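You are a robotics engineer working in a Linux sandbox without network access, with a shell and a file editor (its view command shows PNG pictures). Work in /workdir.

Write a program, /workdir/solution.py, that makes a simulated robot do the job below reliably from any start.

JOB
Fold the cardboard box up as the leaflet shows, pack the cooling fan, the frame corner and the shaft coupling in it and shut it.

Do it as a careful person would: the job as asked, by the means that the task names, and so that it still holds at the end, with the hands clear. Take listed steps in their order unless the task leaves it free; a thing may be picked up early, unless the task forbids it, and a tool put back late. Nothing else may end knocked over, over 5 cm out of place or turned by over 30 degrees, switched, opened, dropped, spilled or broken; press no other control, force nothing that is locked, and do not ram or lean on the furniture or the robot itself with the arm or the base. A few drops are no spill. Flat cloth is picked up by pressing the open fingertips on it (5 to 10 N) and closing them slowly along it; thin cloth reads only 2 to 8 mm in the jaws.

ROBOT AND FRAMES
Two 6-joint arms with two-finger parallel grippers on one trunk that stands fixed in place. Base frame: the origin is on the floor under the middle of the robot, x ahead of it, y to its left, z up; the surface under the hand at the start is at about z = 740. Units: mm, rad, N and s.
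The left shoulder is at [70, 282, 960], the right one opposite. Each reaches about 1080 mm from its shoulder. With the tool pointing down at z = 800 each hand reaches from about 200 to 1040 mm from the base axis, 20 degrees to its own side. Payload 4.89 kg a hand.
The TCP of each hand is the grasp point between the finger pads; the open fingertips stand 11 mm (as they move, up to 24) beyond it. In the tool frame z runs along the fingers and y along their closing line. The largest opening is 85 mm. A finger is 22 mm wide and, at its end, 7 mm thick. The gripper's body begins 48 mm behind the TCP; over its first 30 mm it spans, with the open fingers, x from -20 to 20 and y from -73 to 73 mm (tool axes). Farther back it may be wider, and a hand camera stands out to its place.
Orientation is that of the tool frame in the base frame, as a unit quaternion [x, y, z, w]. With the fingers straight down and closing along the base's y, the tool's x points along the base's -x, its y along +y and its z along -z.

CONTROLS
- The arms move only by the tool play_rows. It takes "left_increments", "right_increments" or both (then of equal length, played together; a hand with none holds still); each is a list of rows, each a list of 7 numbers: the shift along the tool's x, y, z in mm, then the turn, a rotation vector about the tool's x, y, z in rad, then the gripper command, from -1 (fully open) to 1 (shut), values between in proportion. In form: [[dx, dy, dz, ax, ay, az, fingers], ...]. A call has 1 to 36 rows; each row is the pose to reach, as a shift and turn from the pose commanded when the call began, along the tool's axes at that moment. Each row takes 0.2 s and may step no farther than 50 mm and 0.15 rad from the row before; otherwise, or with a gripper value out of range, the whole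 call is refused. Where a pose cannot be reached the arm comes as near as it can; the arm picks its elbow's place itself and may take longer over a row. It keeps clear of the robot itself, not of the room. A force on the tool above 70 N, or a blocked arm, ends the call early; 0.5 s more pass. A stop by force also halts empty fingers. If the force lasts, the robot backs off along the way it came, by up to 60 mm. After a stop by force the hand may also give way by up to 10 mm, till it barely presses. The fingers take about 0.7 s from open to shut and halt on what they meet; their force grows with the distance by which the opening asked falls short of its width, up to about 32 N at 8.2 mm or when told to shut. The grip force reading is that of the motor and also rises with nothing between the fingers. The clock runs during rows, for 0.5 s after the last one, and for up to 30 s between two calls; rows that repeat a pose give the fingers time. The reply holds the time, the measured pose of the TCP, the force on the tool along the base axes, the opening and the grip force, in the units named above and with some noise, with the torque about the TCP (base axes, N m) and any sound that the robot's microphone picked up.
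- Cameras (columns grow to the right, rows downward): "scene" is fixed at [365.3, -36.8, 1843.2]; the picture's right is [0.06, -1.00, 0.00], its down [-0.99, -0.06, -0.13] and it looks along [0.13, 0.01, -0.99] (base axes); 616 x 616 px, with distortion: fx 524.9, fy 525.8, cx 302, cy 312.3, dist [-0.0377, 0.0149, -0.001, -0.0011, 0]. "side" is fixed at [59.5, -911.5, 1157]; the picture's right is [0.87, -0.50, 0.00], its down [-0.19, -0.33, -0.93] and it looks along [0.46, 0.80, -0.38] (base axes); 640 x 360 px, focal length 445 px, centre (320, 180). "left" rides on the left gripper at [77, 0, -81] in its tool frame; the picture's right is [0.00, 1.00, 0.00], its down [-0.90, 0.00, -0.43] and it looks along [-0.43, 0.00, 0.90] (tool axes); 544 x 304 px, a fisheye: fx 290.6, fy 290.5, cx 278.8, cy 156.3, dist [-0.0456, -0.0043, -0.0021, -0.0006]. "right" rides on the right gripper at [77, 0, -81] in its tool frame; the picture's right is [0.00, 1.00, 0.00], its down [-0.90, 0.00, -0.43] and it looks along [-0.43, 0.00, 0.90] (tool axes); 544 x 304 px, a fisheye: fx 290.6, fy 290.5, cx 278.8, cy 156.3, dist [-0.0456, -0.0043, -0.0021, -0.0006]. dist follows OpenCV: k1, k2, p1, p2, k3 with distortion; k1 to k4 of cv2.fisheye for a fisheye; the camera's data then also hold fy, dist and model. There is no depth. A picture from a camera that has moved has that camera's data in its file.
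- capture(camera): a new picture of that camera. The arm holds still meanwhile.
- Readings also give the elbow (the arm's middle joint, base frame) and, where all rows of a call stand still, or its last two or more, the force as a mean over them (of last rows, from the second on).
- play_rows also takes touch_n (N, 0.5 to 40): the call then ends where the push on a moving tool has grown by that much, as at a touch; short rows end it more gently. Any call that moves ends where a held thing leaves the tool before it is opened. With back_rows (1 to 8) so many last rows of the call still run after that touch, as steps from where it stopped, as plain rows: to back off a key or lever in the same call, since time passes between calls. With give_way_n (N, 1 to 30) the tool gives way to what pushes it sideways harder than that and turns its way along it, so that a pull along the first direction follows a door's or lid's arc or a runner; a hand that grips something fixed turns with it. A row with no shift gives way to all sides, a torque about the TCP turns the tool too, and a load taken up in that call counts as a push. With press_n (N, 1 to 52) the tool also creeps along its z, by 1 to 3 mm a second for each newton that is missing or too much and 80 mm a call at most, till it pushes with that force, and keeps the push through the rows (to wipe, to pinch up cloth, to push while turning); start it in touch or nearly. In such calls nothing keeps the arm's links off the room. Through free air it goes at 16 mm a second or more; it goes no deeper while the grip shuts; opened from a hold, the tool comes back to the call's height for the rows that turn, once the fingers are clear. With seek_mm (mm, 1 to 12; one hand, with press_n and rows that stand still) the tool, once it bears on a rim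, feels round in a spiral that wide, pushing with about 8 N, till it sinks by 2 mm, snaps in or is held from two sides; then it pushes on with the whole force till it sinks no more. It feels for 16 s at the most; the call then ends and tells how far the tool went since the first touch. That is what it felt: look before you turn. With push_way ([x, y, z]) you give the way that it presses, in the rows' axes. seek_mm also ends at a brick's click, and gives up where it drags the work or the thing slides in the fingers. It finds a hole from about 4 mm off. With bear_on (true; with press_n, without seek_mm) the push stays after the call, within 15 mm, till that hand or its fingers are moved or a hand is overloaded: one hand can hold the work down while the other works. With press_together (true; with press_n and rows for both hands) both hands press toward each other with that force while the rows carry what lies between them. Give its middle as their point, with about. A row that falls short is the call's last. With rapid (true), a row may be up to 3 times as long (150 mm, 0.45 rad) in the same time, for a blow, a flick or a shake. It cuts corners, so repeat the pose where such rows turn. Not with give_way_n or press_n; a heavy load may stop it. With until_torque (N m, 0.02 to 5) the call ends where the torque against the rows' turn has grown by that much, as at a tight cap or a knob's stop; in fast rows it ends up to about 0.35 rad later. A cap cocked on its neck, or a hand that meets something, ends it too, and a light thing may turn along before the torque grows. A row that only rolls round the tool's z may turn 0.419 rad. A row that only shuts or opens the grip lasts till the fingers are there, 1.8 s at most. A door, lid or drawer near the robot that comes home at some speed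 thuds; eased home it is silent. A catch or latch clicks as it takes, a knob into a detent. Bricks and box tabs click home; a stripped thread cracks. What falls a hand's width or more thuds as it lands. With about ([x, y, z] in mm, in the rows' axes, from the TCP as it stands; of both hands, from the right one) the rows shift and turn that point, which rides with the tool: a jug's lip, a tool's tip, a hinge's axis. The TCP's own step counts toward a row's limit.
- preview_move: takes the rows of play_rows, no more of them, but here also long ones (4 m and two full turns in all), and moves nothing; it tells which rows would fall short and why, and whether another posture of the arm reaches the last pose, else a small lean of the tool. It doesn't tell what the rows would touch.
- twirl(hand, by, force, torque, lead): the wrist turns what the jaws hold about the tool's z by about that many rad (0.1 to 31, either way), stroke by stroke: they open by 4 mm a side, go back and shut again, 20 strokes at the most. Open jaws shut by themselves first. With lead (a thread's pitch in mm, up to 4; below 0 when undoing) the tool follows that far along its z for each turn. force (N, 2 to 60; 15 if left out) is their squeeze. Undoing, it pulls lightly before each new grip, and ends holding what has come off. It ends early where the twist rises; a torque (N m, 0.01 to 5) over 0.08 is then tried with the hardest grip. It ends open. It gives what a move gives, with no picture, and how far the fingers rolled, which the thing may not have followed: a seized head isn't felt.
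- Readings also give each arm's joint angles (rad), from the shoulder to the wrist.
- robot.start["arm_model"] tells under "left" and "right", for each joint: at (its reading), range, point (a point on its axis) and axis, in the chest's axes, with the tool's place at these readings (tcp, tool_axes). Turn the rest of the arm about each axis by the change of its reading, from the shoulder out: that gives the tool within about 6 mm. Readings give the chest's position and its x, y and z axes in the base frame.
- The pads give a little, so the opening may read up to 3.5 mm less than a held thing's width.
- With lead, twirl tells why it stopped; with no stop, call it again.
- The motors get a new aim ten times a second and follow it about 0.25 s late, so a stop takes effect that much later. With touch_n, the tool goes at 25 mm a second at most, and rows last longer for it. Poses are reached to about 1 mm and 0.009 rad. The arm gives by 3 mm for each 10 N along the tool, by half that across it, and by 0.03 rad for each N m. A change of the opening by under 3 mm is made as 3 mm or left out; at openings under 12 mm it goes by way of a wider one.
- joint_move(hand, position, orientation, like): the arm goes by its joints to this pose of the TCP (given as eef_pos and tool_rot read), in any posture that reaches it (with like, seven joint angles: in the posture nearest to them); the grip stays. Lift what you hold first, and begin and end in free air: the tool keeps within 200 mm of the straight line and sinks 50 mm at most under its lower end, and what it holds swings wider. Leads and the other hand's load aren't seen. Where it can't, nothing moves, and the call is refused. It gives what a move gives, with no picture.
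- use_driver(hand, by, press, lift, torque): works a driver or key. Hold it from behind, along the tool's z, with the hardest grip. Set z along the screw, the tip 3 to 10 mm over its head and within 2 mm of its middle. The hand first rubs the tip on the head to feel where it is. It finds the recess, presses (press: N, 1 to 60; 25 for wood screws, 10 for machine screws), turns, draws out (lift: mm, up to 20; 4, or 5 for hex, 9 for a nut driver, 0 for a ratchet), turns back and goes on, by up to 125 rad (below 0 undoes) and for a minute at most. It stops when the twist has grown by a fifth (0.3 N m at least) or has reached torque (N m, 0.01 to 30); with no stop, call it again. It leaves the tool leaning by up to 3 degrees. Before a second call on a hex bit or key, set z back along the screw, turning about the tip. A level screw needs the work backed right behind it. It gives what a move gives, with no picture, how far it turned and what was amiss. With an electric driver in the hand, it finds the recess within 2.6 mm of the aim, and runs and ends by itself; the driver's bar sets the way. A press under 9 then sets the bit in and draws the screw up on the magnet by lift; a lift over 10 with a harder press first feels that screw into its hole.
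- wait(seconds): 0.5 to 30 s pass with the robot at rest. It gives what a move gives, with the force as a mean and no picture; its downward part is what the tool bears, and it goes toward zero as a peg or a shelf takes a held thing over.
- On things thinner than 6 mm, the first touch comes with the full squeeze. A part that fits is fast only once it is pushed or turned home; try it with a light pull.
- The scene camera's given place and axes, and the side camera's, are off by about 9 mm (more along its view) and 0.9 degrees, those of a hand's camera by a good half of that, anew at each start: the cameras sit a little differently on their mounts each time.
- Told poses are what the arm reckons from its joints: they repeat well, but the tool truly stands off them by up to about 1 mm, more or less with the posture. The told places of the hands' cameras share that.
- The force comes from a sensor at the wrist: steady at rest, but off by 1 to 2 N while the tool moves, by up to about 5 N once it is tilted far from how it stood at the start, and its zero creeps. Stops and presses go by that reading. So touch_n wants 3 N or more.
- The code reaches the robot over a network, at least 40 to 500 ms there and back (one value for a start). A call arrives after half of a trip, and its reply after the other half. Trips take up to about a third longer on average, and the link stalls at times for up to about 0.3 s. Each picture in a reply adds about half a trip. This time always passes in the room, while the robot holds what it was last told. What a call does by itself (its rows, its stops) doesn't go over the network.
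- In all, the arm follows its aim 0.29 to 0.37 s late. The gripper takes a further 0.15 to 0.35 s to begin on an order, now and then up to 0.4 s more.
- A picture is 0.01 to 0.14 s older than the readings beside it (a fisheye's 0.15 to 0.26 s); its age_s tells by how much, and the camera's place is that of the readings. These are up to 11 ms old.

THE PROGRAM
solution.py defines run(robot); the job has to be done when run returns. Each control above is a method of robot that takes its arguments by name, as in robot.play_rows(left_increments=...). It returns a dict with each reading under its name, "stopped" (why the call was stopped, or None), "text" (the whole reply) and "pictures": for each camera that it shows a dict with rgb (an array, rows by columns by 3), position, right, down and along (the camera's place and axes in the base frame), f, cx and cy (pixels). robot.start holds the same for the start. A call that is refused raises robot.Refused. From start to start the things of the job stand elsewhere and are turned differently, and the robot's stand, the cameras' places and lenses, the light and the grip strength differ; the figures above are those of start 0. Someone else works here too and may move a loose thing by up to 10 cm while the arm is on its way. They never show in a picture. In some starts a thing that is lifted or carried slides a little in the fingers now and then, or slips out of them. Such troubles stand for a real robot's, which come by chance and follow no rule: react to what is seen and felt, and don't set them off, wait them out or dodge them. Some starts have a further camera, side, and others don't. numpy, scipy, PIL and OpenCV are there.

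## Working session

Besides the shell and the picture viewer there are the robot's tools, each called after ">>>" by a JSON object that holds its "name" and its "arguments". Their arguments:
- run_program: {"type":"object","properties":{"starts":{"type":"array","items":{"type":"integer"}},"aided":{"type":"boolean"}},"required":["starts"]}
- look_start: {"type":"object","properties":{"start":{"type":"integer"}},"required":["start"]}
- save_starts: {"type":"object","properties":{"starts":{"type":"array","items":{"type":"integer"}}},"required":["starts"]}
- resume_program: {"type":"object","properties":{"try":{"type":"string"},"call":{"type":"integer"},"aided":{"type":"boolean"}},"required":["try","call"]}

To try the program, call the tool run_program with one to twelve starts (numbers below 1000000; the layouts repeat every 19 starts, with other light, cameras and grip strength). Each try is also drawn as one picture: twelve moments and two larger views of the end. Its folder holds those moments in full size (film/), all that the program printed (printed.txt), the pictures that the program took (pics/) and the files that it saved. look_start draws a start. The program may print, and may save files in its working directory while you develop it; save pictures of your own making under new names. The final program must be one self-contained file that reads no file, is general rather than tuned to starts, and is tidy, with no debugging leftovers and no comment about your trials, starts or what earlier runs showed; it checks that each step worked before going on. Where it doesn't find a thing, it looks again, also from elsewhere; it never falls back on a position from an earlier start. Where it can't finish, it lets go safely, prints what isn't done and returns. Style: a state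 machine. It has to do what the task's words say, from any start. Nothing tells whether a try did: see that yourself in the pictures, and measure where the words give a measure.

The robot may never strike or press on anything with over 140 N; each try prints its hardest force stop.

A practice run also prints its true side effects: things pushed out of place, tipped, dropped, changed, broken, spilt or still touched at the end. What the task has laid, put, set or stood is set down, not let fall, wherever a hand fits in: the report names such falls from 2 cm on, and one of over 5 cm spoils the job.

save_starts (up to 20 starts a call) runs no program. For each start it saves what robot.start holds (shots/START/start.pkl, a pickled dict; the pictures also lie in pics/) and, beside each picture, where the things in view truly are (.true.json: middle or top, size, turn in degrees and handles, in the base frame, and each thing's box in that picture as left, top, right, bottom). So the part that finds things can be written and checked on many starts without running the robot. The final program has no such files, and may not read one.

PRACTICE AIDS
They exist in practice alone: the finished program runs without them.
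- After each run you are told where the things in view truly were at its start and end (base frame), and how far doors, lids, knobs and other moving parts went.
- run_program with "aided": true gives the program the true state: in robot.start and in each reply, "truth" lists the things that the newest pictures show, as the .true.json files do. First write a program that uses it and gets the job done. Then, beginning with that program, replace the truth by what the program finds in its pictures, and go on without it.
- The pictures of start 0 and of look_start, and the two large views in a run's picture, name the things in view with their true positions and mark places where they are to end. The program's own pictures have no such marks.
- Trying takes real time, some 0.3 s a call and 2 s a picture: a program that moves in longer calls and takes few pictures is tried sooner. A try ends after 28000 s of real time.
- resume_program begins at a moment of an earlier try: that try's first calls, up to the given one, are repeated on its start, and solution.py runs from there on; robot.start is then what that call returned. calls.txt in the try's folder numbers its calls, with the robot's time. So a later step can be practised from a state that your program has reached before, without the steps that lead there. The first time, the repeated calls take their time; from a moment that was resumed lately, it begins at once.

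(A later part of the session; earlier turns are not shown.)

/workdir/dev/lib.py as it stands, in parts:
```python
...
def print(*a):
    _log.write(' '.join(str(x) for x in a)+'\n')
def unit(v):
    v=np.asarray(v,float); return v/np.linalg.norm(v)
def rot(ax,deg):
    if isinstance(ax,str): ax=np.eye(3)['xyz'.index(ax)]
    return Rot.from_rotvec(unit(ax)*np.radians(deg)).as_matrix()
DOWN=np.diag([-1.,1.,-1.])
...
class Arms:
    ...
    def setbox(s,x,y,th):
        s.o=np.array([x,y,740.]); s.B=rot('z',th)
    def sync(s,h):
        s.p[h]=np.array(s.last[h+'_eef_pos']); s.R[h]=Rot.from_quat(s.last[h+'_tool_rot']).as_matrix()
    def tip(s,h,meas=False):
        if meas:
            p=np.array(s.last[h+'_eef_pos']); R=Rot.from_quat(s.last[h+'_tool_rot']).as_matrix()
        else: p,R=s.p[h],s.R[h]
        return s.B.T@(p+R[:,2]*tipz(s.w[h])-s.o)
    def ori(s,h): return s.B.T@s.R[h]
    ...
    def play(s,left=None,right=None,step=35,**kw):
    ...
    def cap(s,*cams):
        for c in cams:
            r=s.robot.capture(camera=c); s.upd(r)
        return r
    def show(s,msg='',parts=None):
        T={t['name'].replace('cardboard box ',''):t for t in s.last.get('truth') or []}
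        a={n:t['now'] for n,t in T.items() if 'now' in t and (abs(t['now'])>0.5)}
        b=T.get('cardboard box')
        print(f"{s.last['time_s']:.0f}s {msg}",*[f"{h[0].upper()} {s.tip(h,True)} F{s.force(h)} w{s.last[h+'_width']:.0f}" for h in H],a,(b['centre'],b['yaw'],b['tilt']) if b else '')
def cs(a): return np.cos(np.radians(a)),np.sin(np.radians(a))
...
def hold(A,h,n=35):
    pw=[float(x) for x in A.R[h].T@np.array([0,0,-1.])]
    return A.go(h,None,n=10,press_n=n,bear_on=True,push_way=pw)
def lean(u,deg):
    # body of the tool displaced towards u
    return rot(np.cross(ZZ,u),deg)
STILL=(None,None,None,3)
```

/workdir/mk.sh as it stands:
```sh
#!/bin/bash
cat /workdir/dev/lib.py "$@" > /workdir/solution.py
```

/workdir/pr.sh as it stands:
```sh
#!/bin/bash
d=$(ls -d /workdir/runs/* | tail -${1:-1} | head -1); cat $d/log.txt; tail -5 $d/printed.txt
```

>>> {"name": "run_program", "arguments": {"starts": [5], "aided": true}}

```text
start 5: the program ran to its end; ended at 93 s after 34 calls; force stops 0; side effects: spares is still touched; picture: runs/008_start5/film.png
truly, at the start (base frame, mm): cardboard box middle [472.0, -186.0, 741.0], turned 174.0 degrees; cooling fan middle [669.0, 101.0, 758.0], turned -134.0 degrees; cardboard box inside top [472.0, -188.0, 743.0], turned 174.0 degrees; frame corner middle [613.0, 166.0, 762.0], turned -148.0 degrees; shaft coupling middle [558.0, 231.0, 763.0], turned -140.0 degrees; cardboard box left back ear middle [584.0, -307.0, 741.0], turned to 0.0 degrees (shut 90.0, open 0.0); cardboard box leaflet middle [812.0, -261.0, 873.0], turned -103.0 degrees; cardboard box left side middle [596.0, -200.0, 741.0], turned to 0.0 degrees (shut 90.0, open 0.0); cardboard box left lid wing middle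 [561.0, -414.0, 741.0], turned to 0.0 degrees (shut 90.0, open 0.0); cardboard box back wall middle [460.0, -294.0, 741.0], turned to -0.0 degrees (shut 90.0, open 0.0); spares board middle [613.0, 166.0, 744.0], turned -140.0 degrees; cardboard box lid middle [449.0, -398.0, 741.0], turned to 0.0 degrees (shut 90.0, open 0.0); cardboard box left front ear middle [608.0, -93.0, 741.0], turned to -0.0 degrees (shut 90.0, open 0.0); cardboard box lid flap middle [437.0, -497.0, 741.0], turned to 0.0 degrees (shut 90.0, open 0.0); cardboard box front wall middle [485.0, -77.0, 741.0], turned to -0.0 degrees (shut 90.0, open 0.0); cardboard box right back ear middle [337.0, -279.0, 741.0], turned to 0.0 degrees (shut 90.0, open 0.0)
truly, at the end (base frame, mm): cardboard box middle [475.0, -187.0, 741.0], turned 174.0 degrees; cooling fan middle [669.0, 101.0, 758.0], turned -134.0 degrees; cardboard box inside top [475.0, -189.0, 743.0], turned 174.0 degrees; frame corner middle [613.0, 166.0, 762.0], turned -148.0 degrees; shaft coupling middle [558.0, 231.0, 763.0], turned -140.0 degrees; cardboard box front wall middle [487.0, -78.0, 742.0], turned to 0.1 degrees (shut 90.0, open 0.0); cardboard box wall top middle [490.0, -48.0, 742.0], turned to -0.0 degrees (shut 90.0, open 0.0); cardboard box inner wall middle [494.0, -18.0, 742.0], turned to -0.0 degrees (shut 90.0, open 0.0); cardboard box right side middle [351.0, -173.0, 742.0], turned to 0.8 degrees (shut 90.0, open 0.0); cardboard box left front ear middle [610.0, -94.0, 743.0], turned to 0.0 degrees (shut 90.0, open 0.0); cardboard box right front ear middle [363.0, -66.0, 742.0], turned to 0.0 degrees (shut 90.0, open 0.0); cardboard box right back ear middle [340.0, -280.0, 742.0], turned to 0.0 degrees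 (shut 90.0, open 0.0); cardboard box left side middle [598.0, -201.0, 743.0], turned to 2.7 degrees (shut 90.0, open 0.0); cardboard box back wall middle [463.0, -296.0, 741.0], turned to 0.0 degrees (shut 90.0, open 0.0); cardboard box left back ear middle [586.0, -308.0, 743.0], turned to -0.0 degrees (shut 90.0, open 0.0); cardboard box right lid wing middle [338.0, -390.0, 741.0], turned to 0.0 degrees (shut 90.0, open 0.0)
truly, parts that move: cardboard box left back ear turns from 90 (shut) to 0 (open) degrees: 0 at the start, 0 to 0 on the way, -0 at the end; cardboard box left side turns from 90 (shut) to 0 (open) degrees: 0 at the start, 0 to 2.7 on the way, 2.7 at the end; cardboard box left lid wing turns from 90 (shut) to 0 (open) degrees: 0 at the start, 0 to 0 on the way, 0 at the end; cardboard box back wall turns from 90 (shut) to 0 (open) degrees: -0 at the start, -0 to -0 on the way, 0 at the end; cardboard box lid turns from 90 (shut) to 0 (open) degrees: 0 at the start, 0 to 0 on the way, -0 at the end; cardboard box left front ear turns from 90 (shut) to 0 (open) degrees: -0 at the start, -0 to -0 on the way, 0 at the end; cardboard box lid flap turns from 90 (shut) to 0 (open) degrees: 0 at the start, 0 to 0 on the way, 0 at the end; cardboard box front wall turns from 90 (shut) to 0 (open) degrees: -0 at the start, -0 to 0.1 on the way, 0.1 at the end
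```

```bash
cd /workdir; ./pr.sh; ./mont.py -1 _ 2 600
```

```text
8s held L [ 0.4 49.8  4.2] F[-7.5  4.3 41.3] w0 R [149.5 -29.6  30.4] F[-0.2 -0.   0.1] w0 {} ([473.0, -186.0, 741.0], 174.0, 0)
   >> stopped in row 5 (right hand): touch
13s table L [ 0.6 49.6  4.2] F[-6.4  4.3 41.6] w0 R [169.6 -30.   -0.2] F[ 0.7 -0.3  1.7] w0 {} ([473.0, -186.0, 741.0], 174.0, 0)
16s pre L [ 0.5 49.5  4.2] F[-6.9  3.5 41.9] w0 R [161.6 -30.3   0.9] F[13.9 -0.2  0.6] w0 {'left side': 0.8} ([473.0, -186.0, 741.0], 173.0, 0)
19s lifted L [ 0.6 49.4  4.3] F[-6.2  3.5 41.2] w0 R [118.2 -29.5  44.3] F[0.3 0.  0.2] w0 {'left side': 2.6} ([473.0, -186.0, 741.0], 173.0, 0)
21s off L [ 0.6 49.4  4.2] F[-6.2  2.8 41.2] w0 R [166.2 -29.8  10. ] F[-0.2  0.1  0.4] w0 {'left side': 2.6} ([473.0, -186.0, 741.0], 173.0, 0)
24s at 90 L [ 0.8 49.3  4.3] F[-6.   3.1 41.3] w0 R [108.6 -29.8  44.5] F[-0.1 -0.   0. ] w0 {'left side': 2.6} ([473.0, -187.0, 741.0], 173.0, 0)
28s at 130 L [ 0.9 49.3  4.3] F[-5.6  2.8 41. ] w0 R [ 80.1 -29.5  35.8] F[0.  0.  0.1] w0 {'left side': 2.6} ([473.0, -187.0, 741.0], 173.0, 0)
31s off L [ 1.1 49.1  4.4] F[-5.2  2.7 41.3] w0 R [140.8 -29.8  46. ] F[-0.3  0.2  0.3] w0 {'left side': 2.6} ([473.0, -187.0, 741.0], 173.0, 0)
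34s at 145 L [ 1.2 49.1  4.4] F[-4.9  2.6 41.2] w0 R [ 72.  -29.9  27.6] F[ 0.1 -0.3  0.3] w0 {'left side': 2.6} ([473.0, -187.0, 741.0], 173.0, 0)
37s off L [ 1.3 49.1  4.4] F[-4.7  2.5 41.2] w0 R [140.6 -29.8  45.5] F[-0.1 -0.   0.2] w0 {'left side': 2.6} ([473.0, -187.0, 741.0], 173.0, 0)
41s at 155 L [ 1.4 49.   4.4] F[-4.4  2.4 41. ] w0 R [ 68.  -29.8  21.3] F[-0.1  0.3  0.3] w0 {'left side': 2.6} ([473.0, -187.0, 741.0], 173.0, 0)
44s off L [ 1.5 49.   4.4] F[-4.4  2.2 40.9] w0 R [140.9 -29.8  45.7] F[-0.2 -0.   0.1] w0 {'left side': 2.6} ([473.0, -187.0, 741.0], 173.0, 0)
47s at 162 L [ 1.5 49.   4.4] F[-3.8  2.2 40.7] w0 R [ 65.7 -29.7  16.4] F[-0.3 -0.3  0.5] w0 {'left side': 2.6} ([473.0, -187.0, 741.0], 173.0, 0)
50s off L [ 1.6 48.9  4.4] F[-3.5  2.3 40.8] w0 R [140.5 -30.   46. ] F[-0.4 -0.2  0.1] w0 {'left side': 2.6} ([473.0, -187.0, 741.0], 173.0, 0)
54s at 168 L [ 1.4 48.9  4.4] F[-3.3  2.  40.7] w0 R [ 64.6 -29.7  12. ] F[-0.2 -0.1  0.1] w0 {'left side': 2.6} ([473.0, -187.0, 741.0], 173.0, 0)
57s off L [ 1.4 48.9  4.4] F[-3.3  1.8 40.8] w0 R [141.  -29.9  46. ] F[-0.5  0.1  0.2] w0 {'left side': 2.6} ([473.0, -187.0, 741.0], 173.0, 0)
60s at 175 L [ 1.5 48.9  4.4] F[-2.9  1.9 41. ] w0 R [ 63.9 -30.2   6.6] F[-0.3  0.1  0.5] w0 {'left side': 2.6} ([473.0, -187.0, 741.0], 173.0, 0)
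63s off L [ 1.5 48.9  4.4] F[-3.   1.6 40.9] w0 R [140.5 -30.   45.9] F[-0.5  0.1 -0.1] w0 {'left side': 2.6} ([473.0, -187.0, 741.0], 173.0, 0)
65s  L [ 1.5 48.8  4.4] F[-2.8  1.7 40.9] w0 R [140.5 -29.6  89.7] F[-0.8  0.1  0. ] w0 {'left side': 2.6} ([473.0, -187.0, 741.0], 173.0, 0)
   >> stopped in row 5 (right hand): touch
72s table L [ 1.6 48.8  4.4] F[-2.1  1.6 40.9] w0 R [-170.   -29.8   -0.4] F[-0.2 -0.3  0.5] w0 {'left side': 2.6} ([473.0, -187.0, 741.0], 173.0, 0)
74s pre L [ 2.3 48.9  4.2] F[-0.7  0.6 40.3] w0 R [-161.6  -30.    -0.3] F[-12.5   0.5   3.3] w0 {'left side': 2.6} ([474.0, -187.0, 741.0], 173.0, 0)
78s lifted L [ 2.6 49.   4.3] F[ 0.6  0.6 40.4] w0 R [-120.   -29.9   43.7] F[-0.5 -0.6  0.3] w0 {'right side': 0.8, 'left side': 2.6} ([475.0, -187.0, 741.0], 174.0, 0)
80s off L [ 2.6 49.   4.3] F[ 0.5  0.5 40.5] w0 R [-167.1  -30.     9.9] F[-0.2  0.2  0.3] w0 {'right side': 0.8, 'left side': 2.6} ([475.0, -187.0, 741.0], 174.0, 0)
83s at 90 L [ 2.6 49.   4.3] F[ 0.7  1.  40.5] w0 R [-109.2  -29.4   45. ] F[-0.6 -0.4  0.2] w0 {'right side': 0.8, 'left side': 2.6} ([475.0, -187.0, 741.0], 174.0, 0)
86s at 162 L [ 2.6 49.   4.3] F[ 0.5  0.5 40.9] w0 R [-66.2 -30.   16.6] F[-0.5  0.   0.3] w0 {'right side': 0.8, 'left side': 2.6} ([475.0, -187.0, 741.0], 174.0, 0)
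90s off L [ 2.6 49.   4.3] F[ 1.1  1.  40.4] w0 R [-140.9  -29.8   45.7] F[-0.1 -0.1  0.6] w0 {'right side': 0.8, 'left side': 2.7} ([475.0, -187.0, 741.0], 174.0, 0)
91s  L [ 2.6 49.   4.3] F[ 0.9  0.9 40.2] w0 R [-141.5  -29.7   90.1] F[-0.4 -0.1  0.1] w0 {'right side': 0.8, 'left side': 2.7} ([475.0, -187.0, 741.0], 174.0, 0)
/workdir/runs/008_start5 4
```

View /workdir/tmp/a.png

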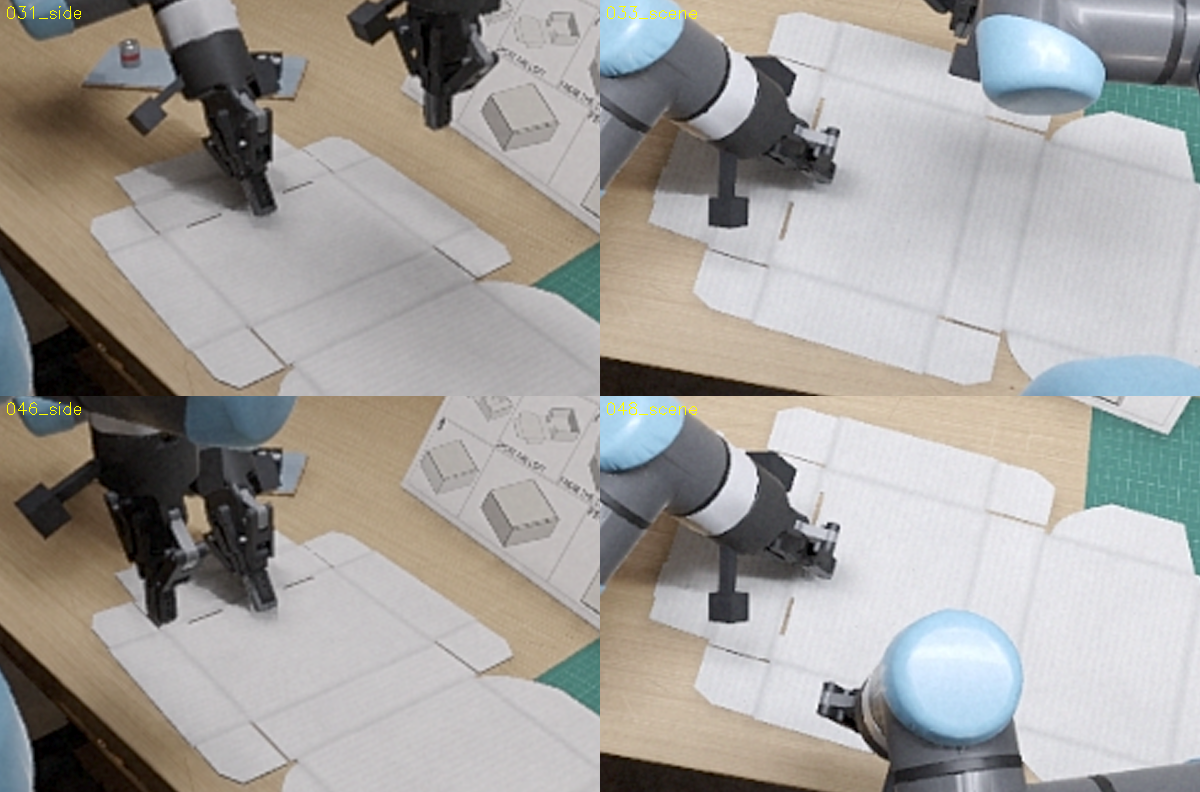

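```bash
cd /workdir; cat > dev/e1.py <<'EOF'
def way(A,h,v): return [float(x) for x in A.ori(h).T@unit(v)]
def run(robot):
    A=Arms(robot); A.setbox(472.5,-186.2,-6.4)
    RL=rot('x',-35)@DOWN
    W=30
    RR=rot('z',90)@DOWN
    A.play(left=[([100,250,200],DOWN,0),([0,45,40],RL,0),([0,50,12],RL,0)],right=[([150,-20,200],RR,W),([150,-20,30],RR,W)])
    hold(A,'left',45); A.show('held')
    for s in (1,-1):
        u=np.array([s,0,0.]); Y=-20
        def pose(x,z,phi=0):
            R=lean(u,phi); return (u*x+[0,Y,z]-R@u*W/2,R@RR,W)
        def pad(): return A.tip('right',True)+A.ori('right')@[0,W/2,0]*np.sign((A.ori('right')@[0,1,0])@u)
        A.play(right=[pose(158,90),pose(158,8,8)]); 
        A.play(right=[pose(158,-4,8)],touch_n=3,step=2); A.show('table'); z0=pad()[2]
        A.play(right=[pose(158,z0,8)+(8,)],press_n=15,push_way=way(A,'right',-u)); A.show('pre')
        x0=pad()@u; z0=pad()[2]; r=55; print(pad())
        A.play(right=[pose(x0-r+r*cs(a)[0],z0+r*cs(a)[1],8) for a in range(4,53,4)],press_n=15,push_way=way(A,'right',-u)); A.show('lifted')
        A.play(right=[pose(140,46,8),pose(153,35,4),pose(153,12)]); A.show('off')
        def at(a):
            c,sn=cs(a)
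            if a<=90: return pose(96.5+55.5*c+1.5*sn,1.5+55.5*sn-12)
            return pose(96.5+44*c+1.5*sn,1.5+44*sn-1.5*c)
        A.play(right=[at(a) for a in range(30,91,10)]+[STILL]); A.show('at 90')
        for b in ((130,145,155,162,168,175) if s==1 else (162,)):
            A.play(right=[at(a) for a in np.linspace(90,b,8)]+[STILL]); A.show(f'at {b}')
            A.play(right=[at(a) for a in np.linspace(b,90,6)]+[pose(120,46),STILL]); A.show('off')
            if A.T['left side' if s==1 else 'right side']['now']>88: break
        A.play(right=[pose(120,90)])
        A.cap('side','scene'); A.show()
EOF
./mk.sh dev/e1.py
```

```text
(no output)
```

>>> {"name": "run_program", "arguments": {"starts": [5], "aided": true}}

```text
start 5: the program ran to its end; ended at 93 s after 34 calls; force stops 0; side effects: spares is still touched; picture: runs/009_start5/film.png
truly, at the start (base frame, mm): cardboard box middle [472.0, -186.0, 741.0], turned 174.0 degrees; cooling fan middle [669.0, 101.0, 758.0], turned -134.0 degrees; cardboard box inside top [472.0, -188.0, 743.0], turned 174.0 degrees; frame corner middle [613.0, 166.0, 762.0], turned -148.0 degrees; shaft coupling middle [558.0, 231.0, 763.0], turned -140.0 degrees; cardboard box left back ear middle [584.0, -307.0, 741.0], turned to 0.0 degrees (shut 90.0, open 0.0); cardboard box leaflet middle [812.0, -261.0, 873.0], turned -103.0 degrees; cardboard box left side middle [596.0, -200.0, 741.0], turned to 0.0 degrees (shut 90.0, open 0.0); cardboard box left lid wing middle [561.0, -414.0, 741.0], turned to 0.0 degrees (shut 90.0, open 0.0); cardboard box back wall middle [460.0, -294.0, 741.0], turned to -0.0 degrees (shut 90.0, open 0.0); spares board middle [613.0, 166.0, 744.0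], turned -140.0 degrees; cardboard box lid middle [449.0, -398.0, 741.0], turned to 0.0 degrees (shut 90.0, open 0.0); cardboard box left front ear middle [608.0, -93.0, 741.0], turned to -0.0 degrees (shut 90.0, open 0.0); cardboard box lid flap middle [437.0, -497.0, 741.0], turned to 0.0 degrees (shut 90.0, open 0.0); cardboard box front wall middle [485.0, -77.0, 741.0], turned to -0.0 degrees (shut 90.0, open 0.0); cardboard box right back ear middle [337.0, -279.0, 741.0], turned to 0.0 degrees (shut 90.0, open 0.0)
truly, at the end (base frame, mm): cardboard box middle [475.0, -187.0, 741.0], turned 174.0 degrees; cooling fan middle [669.0, 101.0, 758.0], turned -134.0 degrees; cardboard box inside top [475.0, -189.0, 743.0], turned 174.0 degrees; frame corner middle [613.0, 166.0, 762.0], turned -148.0 degrees; shaft coupling middle [558.0, 231.0, 763.0], turned -140.0 degrees; cardboard box front wall middle [487.0, -78.0, 742.0], turned to 0.1 degrees (shut 90.0, open 0.0); cardboard box wall top middle [490.0, -48.0, 742.0], turned to -0.0 degrees (shut 90.0, open 0.0); cardboard box inner wall middle [494.0, -17.0, 742.0], turned to -0.0 degrees (shut 90.0, open 0.0); cardboard box right side middle [352.0, -173.0, 746.0], turned to 8.9 degrees (shut 90.0, open 0.0); cardboard box left front ear middle [610.0, -94.0, 746.0], turned to 0.0 degrees (shut 90.0, open 0.0); cardboard box right front ear middle [364.0, -67.0, 746.0], turned to 0.0 degrees (shut 90.0, open 0.0); cardboard box left side middle [598.0, -201.0, 746.0], turned to 9.2 degrees (shut 90.0, open 0.0); cardboard box right back ear middle [340.0, -280.0, 746.0], turned to 0.0 degrees (shut 90.0, open 0.0); cardboard box back wall middle [463.0, -296.0, 741.0], turned to 0.0 degrees (shut 90.0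, open 0.0); cardboard box left back ear middle [586.0, -307.0, 746.0], turned to -0.0 degrees (shut 90.0, open 0.0); cardboard box right lid wing middle [339.0, -390.0, 741.0], turned to 0.0 degrees (shut 90.0, open 0.0)
truly, parts that move: cardboard box left back ear turns from 90 (shut) to 0 (open) degrees: 0 at the start, 0 to 0 on the way, -0 at the end; cardboard box left side turns from 90 (shut) to 0 (open) degrees: 0 at the start, 0 to 9.2 on the way, 9.2 at the end; cardboard box left lid wing turns from 90 (shut) to 0 (open) degrees: 0 at the start, 0 to 0 on the way, 0 at the end; cardboard box back wall turns from 90 (shut) to 0 (open) degrees: -0 at the start, -0 to -0 on the way, 0 at the end; cardboard box lid turns from 90 (shut) to 0 (open) degrees: 0 at the start, 0 to 0 on the way, -0 at the end; cardboard box left front ear turns from 90 (shut) to 0 (open) degrees: -0 at the start, -0 to -0 on the way, 0 at the end; cardboard box lid flap turns from 90 (shut) to 0 (open) degrees: 0 at the start, 0 to 0 on the way, 0 at the end; cardboard box front wall turns from 90 (shut) to 0 (open) degrees: -0 at the start, -0 to 0.1 on the way, 0.1 at the end
```

```bash
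cd /workdir; ./pr.sh; ./mont.py -1 _ 2 600
```

```text
7s held L [ 0.4 49.8  4.1] F[-8.2  4.7 45.7] w0 R [149.8 -19.7  30.6] F[-0.1  0.2  0. ] w30 {} ([473.0, -186.0, 741.0], 174.0, 0)
   >> stopped in row 6 (right hand): touch
13s table L [ 0.7 49.6  4.1] F[-6.9  4.5 45.4] w0 R [143.5 -20.    2.4] F[ 0.2 -0.7  1.8] w30 {} ([473.0, -186.0, 741.0], 174.0, 0)
16s pre L [ 0.7 49.6  4.1] F[-7.7  4.3 46.1] w0 R [133.6 -20.5   4. ] F[15.8 -1.8 -0.1] w33 {'left side': 1.7} ([473.0, -186.0, 741.0], 173.0, 0)
[148.5 -20.4   2.2]
19s lifted L [ 0.7 49.5  4.1] F[-6.8  4.2 45.7] w0 R [100.6 -19.7  46.4] F[ 0.2 -0.3  0.1] w30 {'left side': 9.2} ([473.0, -186.0, 741.0], 173.0, 0)
21s off L [ 0.8 49.5  4.1] F[-6.6  3.9 45.4] w0 R [137.9 -20.3  12.4] F[-0.4  0.1  0.6] w30 {'left side': 9.2} ([473.0, -186.0, 741.0], 173.0, 0)
24s at 90 L [ 0.9 49.4  4.1] F[-6.2  3.7 45.7] w0 R [ 82.7 -20.2  45.2] F[ 0.3 -0.2  0.2] w30 {'left side': 9.2} ([473.0, -186.0, 741.0], 173.0, 0)
28s at 130 L [ 0.8 49.4  3.9] F[-5.8  3.5 45.5] w0 R [ 54.1 -19.6  36.7] F[-0.1 -0.3  0. ] w30 {'left side': 9.2} ([473.0, -186.0, 741.0], 173.0, 0)
31s off L [ 0.9 49.4  4. ] F[-5.3  3.3 45.2] w0 R [104.9 -19.6  45.8] F[-0.5  0.1 -0.1] w30 {'left side': 9.2} ([473.0, -186.0, 741.0], 173.0, 0)
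34s at 145 L [ 1.  49.3  4. ] F[-5.   2.9 45.2] w0 R [ 45.9 -19.7  28.2] F[-0.1 -0.4  0.1] w30 {'left side': 9.2} ([473.0, -186.0, 741.0], 173.0, 0)
37s off L [ 1.2 49.3  4. ] F[-4.7  3.  45.3] w0 R [104.7 -19.7  46.1] F[-0.4 -0.1  0.3] w30 {'left side': 9.2} ([473.0, -186.0, 741.0], 173.0, 0)
40s at 155 L [ 1.3 49.2  4. ] F[-4.4  2.6 45.1] w0 R [ 42.4 -19.4  22.1] F[-0.   0.2  0.1] w30 {'left side': 9.2} ([473.0, -187.0, 741.0], 173.0, 0)
44s off L [ 1.4 49.2  4. ] F[-4.2  2.7 44.8] w0 R [105.1 -19.8  45.9] F[-0.3  0.1  0.1] w30 {'left side': 9.2} ([473.0, -187.0, 741.0], 173.0, 0)
47s at 162 L [ 1.7 49.3  4.3] F[-3.9  2.6 44.9] w0 R [ 39.9 -19.4  17.3] F[-0.4 -0.3  0.5] w30 {'left side': 9.2} ([473.0, -187.0, 741.0], 173.0, 0)
50s off L [ 1.7 49.2  4.3] F[-3.8  2.4 44.9] w0 R [104.7 -20.3  46.1] F[-0.5  0.   0. ] w30 {'left side': 9.2} ([473.0, -187.0, 741.0], 173.0, 0)
54s at 168 L [ 1.8 49.2  4.3] F[-3.5  2.3 45.2] w0 R [ 38.3 -19.7  12.5] F[-0.2 -0.1  0.3] w30 {'left side': 9.2} ([473.0, -187.0, 741.0], 173.0, 0)
57s off L [ 1.9 49.2  4.3] F[-3.5  2.1 44.8] w0 R [104.7 -20.   46.2] F[-0.5  0.1  0.2] w30 {'left side': 9.2} ([473.0, -187.0, 741.0], 173.0, 0)
60s at 175 L [ 1.9 49.1  4.2] F[-3.1  2.2 45.1] w0 R [ 37.6 -19.5   7.4] F[-0.3  0.1  0.5] w30 {'left side': 9.2} ([473.0, -187.0, 741.0], 173.0, 0)
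63s off L [ 2.  49.1  4.2] F[-3.1  1.9 44.9] w0 R [104.8 -19.5  46.2] F[-0.7  0.  -0.1] w30 {'left side': 9.2} ([473.0, -187.0, 741.0], 173.0, 0)
65s  L [ 2.  49.1  4.2] F[-2.4  1.7 44.5] w0 R [104.9 -19.9  89.8] F[-1.  -0.   0.1] w30 {'left side': 9.2} ([473.0, -187.0, 741.0], 173.0, 0)
   >> stopped in row 6 (right hand): touch
72s table L [ 2.1 49.2  4.2] F[-2.2  1.6 45.2] w0 R [-143.5  -19.2    2.5] F[-0.5  0.   0.7] w30 {'left side': 9.2} ([474.0, -187.0, 741.0], 173.0, 0)
75s pre L [ 2.5 48.9  4.3] F[-0.5  1.1 44.2] w0 R [-133.3  -19.8    2.1] F[-13.8   1.    3.2] w32 {'left side': 9.2} ([474.0, -187.0, 741.0], 173.0, 0)
[-148.2  -19.8    0.2]
78s lifted L [ 2.8 48.9  4.3] F[ 0.   0.7 44.9] w0 R [-102.6  -19.9   46.4] F[-0.5 -0.1  0.3] w30 {'right side': 8.9, 'left side': 9.2} ([475.0, -187.0, 741.0], 174.0, 0)
80s off L [ 2.8 48.8  4.3] F[ 0.4  1.1 44.5] w0 R [-138.4  -19.7   12.4] F[-0.3 -0.2  0.5] w30 {'right side': 8.9, 'left side': 9.2} ([475.0, -187.0, 741.0], 174.0, 0)
83s at 90 L [ 2.8 48.8  4.3] F[ 0.3  0.6 44.5] w0 R [-82.8 -20.2  44.8] F[-0.6 -0.4  0.3] w30 {'right side': 8.9, 'left side': 9.2} ([475.0, -187.0, 741.0], 174.0, 0)
87s at 162 L [ 2.8 48.8  4.3] F[ 0.6  0.5 44.8] w0 R [-40.3 -20.   16.4] F[-0.6 -0.4  0.5] w30 {'right side': 8.9, 'left side': 9.2} ([475.0, -187.0, 741.0], 174.0, 0)
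90s off L [ 2.7 48.8  4.3] F[ 0.5  0.7 44.4] w0 R [-104.6  -20.5   46.5] F[-0.1  0.3  0.4] w30 {'right side': 8.9, 'left side': 9.2} ([475.0, -187.0, 741.0], 174.0, 0)
91s  L [ 2.7 48.8  4.3] F[ 0.9  1.1 44.4] w0 R [-104.6  -19.6   90.1] F[-0.5 -0.2  0.1] w30 {'right side': 8.9, 'left side': 9.2} ([475.0, -187.0, 741.0], 174.0, 0)
/workdir/runs/009_start5 4
```

```bash
cd /workdir; cat >> dev/lib.py <<'EOF'
def way(A,h,v): return [float(x) for x in A.ori(h).T@unit(v)]
class Panel:
    """hinge at u*d, length L, pushed by the pad of the outer finger"""
    def __init__(s,A,h,u,d,L,off,R,W=30):
        s.A=A; s.h=h; s.u=np.array(u,float); s.d=d; s.L=L; s.off=np.array(off,float); s.R=R; s.W=W
    def pose(s,x,z,phi=0):
        R=lean(s.u,phi); return (s.u*(s.d+x)+s.off+[0,0,z]-R@s.u*s.W/2,R@s.R,s.W)
    def pad(s):
        y=s.A.ori(s.h)[:,1]; p=s.A.tip(s.h,True)+y*s.W/2*np.sign(y@s.u)
        return p@s.u-s.d,p[2]
    def play(s,wp,**kw): return s.A.play(**{s.h:wp},**kw)
    def lift(s,angles=(30,48),N=16):
        A=s.A; L=s.L
        s.play([s.pose(L+6,8,8)])
        s.play([s.pose(L+6,-4,8)],touch_n=3,step=2); zt=s.pad()[1]
        for amax in angles:
            s.play([s.pose(L+6,zt,8)+(8,)],press_n=N,push_way=way(A,s.h,-s.u)); A.show('pre')
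            x0,z0=s.pad(); d=.33*N; r=L-d
            s.play([s.pose(x0-r+r*cs(a)[0],z0+r*cs(a)[1],8) for a in np.linspace(0,amax,9)[1:]]); A.show('lifted')
            x,z=s.pad()
            s.play([s.pose(x+d+8,z,8),s.pose(L+6+d,z*.6,8)]); A.sync(s.h)
            s.play([s.pose(L+6,zt+3,8)]); A.show('back')
    def at(s,a,r=44):
        c,sn=cs(a)
        if a<=90: return s.pose(s.L*c+1.5*sn,1.5+s.L*sn-(s.L-r))
        return s.pose(r*c+1.5*sn,1.5+r*sn-1.5*c)
EOF
cat > dev/e1.py <<'EOF'
def run(robot):
    A=Arms(robot); A.setbox(473,-186.2,-6.6)
    RL=rot('x',-35)@DOWN
    W=30
    RR=rot('z',90)@DOWN
    A.play(left=[([100,250,200],DOWN,0),([0,45,40],RL,0),([0,50,12],RL,0)],right=[([150,-20,200],RR,W),([150,-20,30],RR,W)])
    hold(A,'left',45); A.show('held')
    for s in (1,-1):
        P=Panel(A,'right',[s,0,0],96.5,55.5,[0,-20,0],RR)
        P.play([P.pose(62,90)])
        P.lift()
        P.play([P.at(a) for a in range(20,91,10)]+[STILL]); A.show('at 90')
        for b in ((130,145,155,162,168,175) if s==1 else (162,)):
            P.play([P.at(a) for a in np.linspace(90,b,8)]+[STILL]); A.show(f'at {b}')
            P.play([P.at(a) for a in np.linspace(b,90,6)]+[P.pose(22,46),STILL]); A.show('off')
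            if A.T['left side' if s==1 else 'right side']['now']>88: break
        P.play([P.pose(22,90)])
        A.cap('side','scene'); A.show()
EOF
./mk.sh dev/e1.py
```

```text
(no output)
```

>>> {"name": "run_program", "arguments": {"starts": [5], "aided": true}}

```text
start 5: the program ran to its end; ended at 107 s after 44 calls; force stops 0; side effects: spares is still touched; picture: runs/010_start5/film.png
truly, at the start (base frame, mm): cardboard box middle [472.0, -186.0, 741.0], turned 174.0 degrees; cooling fan middle [669.0, 101.0, 758.0], turned -134.0 degrees; cardboard box inside top [472.0, -188.0, 743.0], turned 174.0 degrees; frame corner middle [613.0, 166.0, 762.0], turned -148.0 degrees; shaft coupling middle [558.0, 231.0, 763.0], turned -140.0 degrees; cardboard box left back ear middle [584.0, -307.0, 741.0], turned to 0.0 degrees (shut 90.0, open 0.0); cardboard box leaflet middle [812.0, -261.0, 873.0], turned -103.0 degrees; cardboard box left side middle [596.0, -200.0, 741.0], turned to 0.0 degrees (shut 90.0, open 0.0); cardboard box left lid wing middle [561.0, -414.0, 741.0], turned to 0.0 degrees (shut 90.0, open 0.0); cardboard box back wall middle [460.0, -294.0, 741.0], turned to -0.0 degrees (shut 90.0, open 0.0); spares board middle [613.0, 166.0, 744.0], turned -140.0 degrees; cardboard box lid middle [449.0, -398.0, 741.0], turned to 0.0 degrees (shut 90.0, open 0.0); cardboard box left front ear middle [608.0, -93.0, 741.0], turned to -0.0 degrees (shut 90.0, open 0.0); cardboard box lid flap middle [437.0, -497.0, 741.0], turned to 0.0 degrees (shut 90.0, open 0.0); cardboard box front wall middle [485.0, -77.0, 741.0], turned to -0.0 degrees (shut 90.0, open 0.0); cardboard box right back ear middle [337.0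, -279.0, 741.0], turned to 0.0 degrees (shut 90.0, open 0.0)
truly, at the end (base frame, mm): cardboard box middle [476.0, -187.0, 741.0], turned 174.0 degrees; cooling fan middle [669.0, 101.0, 758.0], turned -134.0 degrees; cardboard box inside top [475.0, -189.0, 743.0], turned 174.0 degrees; frame corner middle [613.0, 166.0, 762.0], turned -148.0 degrees; shaft coupling middle [558.0, 231.0, 763.0], turned -140.0 degrees; cardboard box front wall middle [487.0, -78.0, 742.0], turned to 0.1 degrees (shut 90.0, open 0.0); cardboard box wall top middle [491.0, -48.0, 742.0], turned to -0.0 degrees (shut 90.0, open 0.0); cardboard box inner wall middle [494.0, -17.0, 742.0], turned to -0.0 degrees (shut 90.0, open 0.0); cardboard box right side middle [352.0, -174.0, 745.0], turned to 8.1 degrees (shut 90.0, open 0.0); cardboard box left side middle [572.0, -197.0, 769.0], turned to 89.7 degrees (shut 90.0, open 0.0); cardboard box left front ear middle [599.0, -97.0, 769.0], turned to -33.5 degrees (shut 90.0, open 0.0); cardboard box right front ear middle [364.0, -67.0, 745.0], turned to 0.0 degrees (shut 90.0, open 0.0); cardboard box right back ear middle [341.0, -281.0, 745.0], turned to 0.0 degrees (shut 90.0, open 0.0); cardboard box back wall middle [464.0, -296.0, 741.0], turned to 0.0 degrees (shut 90.0, open 0.0); cardboard box left back ear middle [577.0, -301.0, 769.0], turned to -33.5 degrees (shut 90.0, open 0.0); cardboard box right lid wing middle [340.0, -390.0, 742.0], turned to 0.0 degrees (shut 90.0, open 0.0)
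truly, parts that move: cardboard box left back ear turns from 90 (shut) to 0 (open) degrees: 0 at the start, -68.7 to 0 on the way, -33.5 at the end; cardboard box left side turns from 90 (shut) to 0 (open) degrees: 0 at the start, 0 to 158.6 on the way, 89.7 at the end; cardboard box left lid wing turns from 90 (shut) to 0 (open) degrees: 0 at the start, 0 to 0 on the way, 0 at the end; cardboard box back wall turns from 90 (shut) to 0 (open) degrees: -0 at the start, -0 to 0.1 on the way, 0 at the end; cardboard box lid turns from 90 (shut) to 0 (open) degrees: 0 at the start, -0.1 to 0 on the way, -0 at the end; cardboard box left front ear turns from 90 (shut) to 0 (open) degrees: -0 at the start, -68.8 to -0 on the way, -33.5 at the end; cardboard box lid flap turns from 90 (shut) to 0 (open) degrees: 0 at the start, 0 to 0 on the way, 0 at the end; cardboard box front wall turns from 90 (shut) to 0 (open) degrees: -0 at the start, -0 to 0.1 on the way, 0.1 at the end
```

```bash
cd /workdir; ./pr.sh | cut -c1-200; ./mont.py -1 _ 2 600
```

```text
8s held L [ 0.1 49.8  4.2] F[-8.2  4.5 46. ] w0 R [149.5 -20.   30.4] F[-0.   0.3  0.1] w30 {} ([473.0, -186.0, 741.0], 174.0, 0)
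   >> stopped in row 6 (right hand): touch
17s pre L [ 0.4 49.7  4.2] F[-7.5  4.1 46.4] w0 R [133.3 -20.6   3.5] F[15.1 -0.6 -0.1] w33 {'left side': 1.3} ([473.0, -186.0, 741.0], 173.0, 0)
19s lifted L [ 0.4 49.6  4.2] F[-7.6  4.1 46.3] w0 R [125.8 -20.6  30.2] F[12.  -3.2  2.4] w32 {'left side': 30.0} ([473.0, -186.0, 741.0], 173.0, 0)
22s back L [ 0.5 49.5  4.2] F[-6.9  3.6 46.2] w0 R [143.7 -19.6   5.7] F[-0.4 -0.2  0. ] w30 {'left side': 9.6} ([473.0, -186.0, 741.0], 173.0, 0)
25s pre L [ 0.5 49.4  4.2] F[-7.2  3.7 46.3] w0 R [131.9 -19.9   6.1] F[16.3 -0.7  3.2] w33 {'left side': 11.4} ([473.0, -186.0, 741.0], 173.0, 0)
28s lifted L [ 0.5 49.4  4.2] F[-7.   3.5 46.3] w0 R [111.  -20.1  41.6] F[ 4.6 -0.4  0.8] w31 {'left side': 55.4} ([472.0, -186.0, 741.0], 173.0, 0)
31s back L [ 0.6 49.3  4.2] F[-6.3  3.1 45.8] w0 R [143.  -20.4   6.3] F[0.1 0.6 2.6] w30 {'left side': 11.1} ([473.0, -186.0, 741.0], 173.0, 0)
34s at 90 L [ 0.7 49.3  4.2] F[-6.3  3.1 45.8] w0 R [ 84.2 -20.   45.9] F[ 3.  -0.5  1.6] w31 {'left side': 87.1} ([473.0, -186.0, 741.0], 173.0, 0)
38s at 130 L [ 0.6 49.4  4.3] F[-5.5  2.7 45.7] w0 R [ 54.8 -20.   36.5] F[ 1.4 -0.9  3.3] w31 {'left side': 126.0} ([473.0, -186.0, 741.0], 173.0, 0)
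41s off L [ 0.8 49.3  4.3] F[-5.6  2.5 45.7] w0 R [103.2 -19.7  45.4] F[-0.3 -0.   0.2] w30 {'left side': 66.8} ([473.0, -186.0, 741.0], 173.0, 0)
44s at 145 L [ 0.9 49.4  4.3] F[-5.1  2.4 45.3] w0 R [ 47.7 -20.1  30. ] F[ 2.6 -0.9  7.2] w31 {'left side': 138.3, 'left front ear': -6.9, 'left back ear': -6.9} ([473.0, -186.0, 741.0], 173.0, 0)
47s off L [ 0.9 49.3  4.3] F[-5.1  2.3 45.5] w0 R [103.7 -20.2  45.1] F[-0.3 -0.1  0.3] w30 {'left side': 75.4, 'left back ear': -0.8, 'left front ear': -0.8} ([473.0, -186.0, 741.0], 173.0, 0)
51s at 155 L [ 1.  49.3  4.3] F[-4.6  2.2 45.5] w0 R [ 44.9 -19.7  26.1] F[ 3.8 -0.5 12.2] w32 {'left side': 144.2, 'left front ear': -20.4, 'left back ear': -20.3} ([473.0, -186.0, 741.0], 173.0, 0)
54s off L [ 1.1 49.3  4.3] F[-4.8  2.  45.5] w0 R [103.4 -20.5  45.4] F[-0.   0.1  0.3] w30 {'left side': 81.2, 'left back ear': -7.2, 'left front ear': -7.3} ([473.0, -186.0, 741.0], 173.0, 0)
57s at 162 L [ 1.1 49.3  4.3] F[-4.1  1.8 45.2] w0 R [ 42.9 -19.9  23. ] F[ 3.   0.4 17. ] w32 {'left side': 149.1, 'left front ear': -34.5, 'left back ear': -34.5} ([473.0, -187.0, 741.0], 173.0, 0)
60s off L [ 1.2 49.2  4.3] F[-4.   2.1 45.4] w0 R [103.8 -20.5  45.4] F[-0.8  0.   0.5] w30 {'left side': 85.4, 'left back ear': -18.8, 'left front ear': -18.9} ([473.0, -187.0, 741.0], 173.0, 0)
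64s at 168 L [ 1.2 49.2  4.3] F[-3.7  1.7 45.4] w0 R [ 40.3 -19.6  16.7] F[ 1.4  0.3 12.6] w31 {'left side': 158.6, 'left back ear': -68.7, 'left front ear': -68.8} ([473.0, -187.0, 741.0], 173.0, 0)
67s off L [ 1.3 49.1  4.3] F[-3.9  1.7 45.3] w0 R [103.5 -20.3  45.5] F[-0.6 -0.2  0.4] w30 {'left side': 89.8, 'left back ear': -33.5, 'left front ear': -33.6} ([473.0, -187.0, 741.0], 173.0, 0)
68s  L [ 1.3 49.1  4.3] F[-3.2  1.6 45.2] w0 R [103.2 -19.9  89.1] F[-0.2 -0.1  0.2] w30 {'left side': 89.8, 'left front ear': -33.6, 'left back ear': -33.5} ([473.0, -187.0, 741.0], 173.0, 0)
   >> stopped in row 6 (right hand): touch
79s pre L [ 2.  49.   4.4] F[-0.7  1.5 44.2] w0 R [-134.1  -20.9    2.3] F[-14.8  -0.2   3.4] w33 {'left side': 89.8, 'left front ear': -33.5, 'left back ear': -33.5} ([474.0, -187.0, 741.0], 173.0, 0
82s lifted L [ 2.3 49.   4.4] F[ 0.2  1.7 44.4] w0 R [-127.5  -21.    27. ] F[-13.4  -4.    2. ] w32 {'right side': 26.8, 'left side': 89.8, 'left front ear': -33.5, 'left back ear': -33.5} ([474.0, -
85s back L [ 2.4 49.   4.4] F[-1.5  1.9 44.9] w0 R [-142.6  -20.     5.3] F[-0.1 -0.3  0.2] w30 {'right side': 7.7, 'left side': 89.8, 'left front ear': -33.5, 'left back ear': -33.5} ([474.0, -187.0,
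89s pre L [ 3.4 49.2  4.3] F[ 1.2  1.7 43.8] w0 R [-131.9  -20.9    2.3] F[-16.1  -2.3   4.1] w32 {'right side': 6.3, 'left side': 89.7, 'left front ear': -33.5, 'left back ear': -33.5} ([475.0, -187.
   >> stopped in row 3 (right hand): the held thing left the tool; the commanded pose is now the measured one
91s lifted L [ 3.5 49.1  4.3] F[ 1.4  1.7 44.1] w0 R [-130.3  -21.1   15.9] F[-4.4 -1.1 -0.3] w30 {'right side': 20.8, 'left side': 89.7, 'left front ear': -33.5, 'left back ear': -33.5} ([476.0, -187
94s back L [ 3.5 49.1  4.3] F[ 1.6  1.4 43.8] w0 R [-143.2  -19.5    5.4] F[-0.2  0.1  0.4] w29 {'right side': 8.4, 'left side': 89.7, 'left front ear': -33.5, 'left back ear': -33.5} ([476.0, -187.0,
97s at 90 L [ 3.5 49.1  4.3] F[ 1.1  1.6 44.4] w0 R [-83.2 -20.   45.2] F[-0.6 -0.4  0.2] w29 {'right side': 8.1, 'left side': 89.7, 'left front ear': -33.5, 'left back ear': -33.5} ([476.0, -187.0, 7
100s at 162 L [ 3.5 49.1  4.2] F[ 1.1  1.5 44.4] w0 R [-39.8 -20.2  16.2] F[-0.2 -0.   0.4] w29 {'right side': 8.1, 'left side': 89.7, 'left front ear': -33.5, 'left back ear': -33.5} ([476.0, -187.0,
104s off L [ 3.5 49.1  4.2] F[ 1.1  1.6 44.4] w0 R [-103.7  -20.    45.6] F[-0.6 -0.2  0.2] w29 {'right side': 8.1, 'left side': 89.7, 'left front ear': -33.5, 'left back ear': -33.5} ([476.0, -187.0,
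105s  L [ 3.5 49.1  4.3] F[ 1.9  1.3 43.9] w0 R [-103.7  -20.3   90.3] F[-0.3  0.4  0.2] w29 {'right side': 8.1, 'left side': 89.7, 'left front ear': -33.5, 'left back ear': -33.5} ([476.0, -187.0, 74
/workdir/runs/010_start5 4
```

```bash
cd /workdir; pip list 2>/dev/null | head -40; cat > truth.py <<'EOF'
import json,glob,numpy as np,pickle,cv2
def things(s):
    T={}
    for f in glob.glob(f'/workdir/shots/{s}/pics/*.true.json'):
        for t in json.load(open(f))['things']: T[t['name']]=t
    return T
def start(s): return pickle.load(open(f'/workdir/shots/{s}/start.pkl','rb'))
def project(c,P):
    d=np.asarray(P,float)-np.array(c['position']); x=d@np.array(c['right']); y=d@np.array(c['down']); z=d@np.array(c['along'])
    if c.get('model')=='fisheye':
        r=np.hypot(x,y); t=np.arctan2(r,z); k=c['dist']; td=t*(1+k[0]*t**2+k[1]*t**4+k[2]*t**6+k[3]*t**8); s=td/np.maximum(r,1e-9); a,b=x*s,y*s
    else:
        a,b=x/z,y/z
        if 'dist' in c:
            k1,k2,p1,p2,k3=c['dist']; r2=a*a+b*b; g=1+k1*r2+k2*r2**2+k3*r2**3
            a,b=a*g+2*p1*a*b+p2*(r2+2*a*a),b*g+p1*(r2+2*b*b)+2*p2*a*b
    return np.stack([c['cx']+c['f']*a,c['cy']+c.get('fy',c['f'])*b],-1)
EOF
cat > lay.py <<'EOF'
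from truth import *
ims=[]
for s in range(19):
    T=things(s); S=start(s); c=S['pictures']['scene']
    xs=np.arange(1100,100,-2.5); ys=np.arange(600,-900,-2.5)
    X,Y=np.meshgrid(xs,ys,indexing='ij'); P=np.stack([X,Y,X*0+740],-1)
    uv=project(c,P).astype(np.float32); im=cv2.remap(c['rgb'][...,::-1],uv[...,0],uv[...,1],cv2.INTER_LINEAR)
    px=lambda p:(int((600-p[1])/2.5),int((1100-p[0])/2.5))
    for x in range(200,1100,200): cv2.line(im,px((x,600)),px((x,560)),(0,0,255),1)
    for y in range(-800,600,200): cv2.line(im,px((100,y)),px((140,y)),(0,0,255),1)
    L=T['cardboard box leaflet']; a=np.radians(L['yaw']); e=np.array([np.cos(a),np.sin(a)]); n=np.array([-e[1],e[0]]); c0=np.array(L['centre'][:2])
    q=[c0+i*210*e+j*96.5*n for i,j in((1,1),(1,-1),(-1,-1),(-1,1))]
    cv2.polylines(im,[np.array([px(p) for p in q])],True,(255,0,255),1)
    b=T['cardboard box']; t=np.radians(b['yaw']-180); R=np.array([[np.cos(t),-np.sin(t)],[np.sin(t),np.cos(t)]]); o=np.array(b['centre'][:2])
    d=lambda p:-((o+R@p)-c0)@n-96.5
    print(s,o,round((b['yaw'])%360-180),'leaflet yaw',L['yaw']+90,'gap side',round(d([152,-20])),'ears',round(d([152,137])),round(d([152,-137])),'wing',round(d([134,-240])),'grip',S['left_eef_pos'],S['right_eef_pos'],list(S['pictures']))
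    cv2.putText(im,str(s),(10,30),0,1,(0,255,255),2); ims.append(im)
ims.append(ims[0]*0)
cv2.imwrite('tmp/a.png',cv2.resize(np.vstack([np.hstack(ims[i:i+4]) for i in range(0,20,4)]),None,fx=.8,fy=.8,interpolation=cv2.INTER_AREA))
EOF
python3 lay.py
```

```text
0 [ 424. -193.] -1 leaflet yaw -4.0 gap side 144 ears 153 138 wing 151 grip [679.8, 332.6, 985.0] [620.1, -209.7, 1068.0] ['scene', 'right', 'left', 'side']
1 [ 445. -116.] 20 leaflet yaw 16.0 gap side 82 ears 93 73 wing 84 grip [581.5, 290.1, 1069.4] [633.1, -275.8, 996.2] ['scene', 'right', 'left', 'side']
2 [ 429. -149.] 26 leaflet yaw -12.0 gap side 160 ears 256 88 wing 38 grip [549.2, 232.5, 1061.4] [698.0, -240.9, 975.8] ['scene', 'right', 'left', 'side']
3 [ 506. -252.] 22 leaflet yaw 6.0 gap side 54 ears 97 21 wing 10 grip [615.2, 212.7, 994.7] [569.9, -258.3, 1065.8] ['scene', 'right', 'left', 'side']
4 [ 482. -260.] -20 leaflet yaw -11.0 gap side 149 ears 124 167 wing 201 grip [707.0, 370.1, 977.3] [581.2, -246.4, 1023.5] ['scene', 'right', 'left', 'side']
5 [ 472. -186.] -6 leaflet yaw -13.0 gap side 98 ears 117 84 wing 89 grip [558.9, 282.1, 1034.5] [602.5, -308.0, 1018.2] ['scene', 'right', 'left', 'side']
6 [456. -87.] -30 leaflet yaw -6.0 gap side 119 ears 55 167 wing 225 grip [563.7, 465.3, 1055.8] [551.4, -97.5, 1057.9] ['scene', 'right', 'left', 'side']
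7 [ 423. -250.] -25 leaflet yaw 2.0 gap side 98 ears 27 151 wing 214 grip [644.8, 280.6, 1046.3] [586.4, -278.6, 995.6] ['scene', 'right', 'left', 'side']
8 [ 431. -305.] 35 leaflet yaw -2.0 gap side 135 ears 229 64 wing 17 grip [554.2, 88.1, 1058.8] [634.0, -469.5, 991.5] ['scene', 'right', 'left', 'side']
9 [420. -55.] 1 leaflet yaw 1.0 gap side 37 ears 37 37 wing 55 grip [490.2, 336.9, 1074.5] [560.4, -19.7, 1039.1] ['scene', 'right', 'left', 'side']Traceback (most recent call last):
  File "/workdir/lay.py", line 11, in <module>
    L=T['cardboard box leaflet']; a=np.radians(L['yaw']); e=np.array([np.cos(a),np.sin(a)]); n=np.array([-e[1],e[0]]); c0=np.array(L['centre'][:2])
      ~^^^^^^^^^^^^^^^^^^^^^^^^^
KeyError: 'cardboard box leaflet'
```

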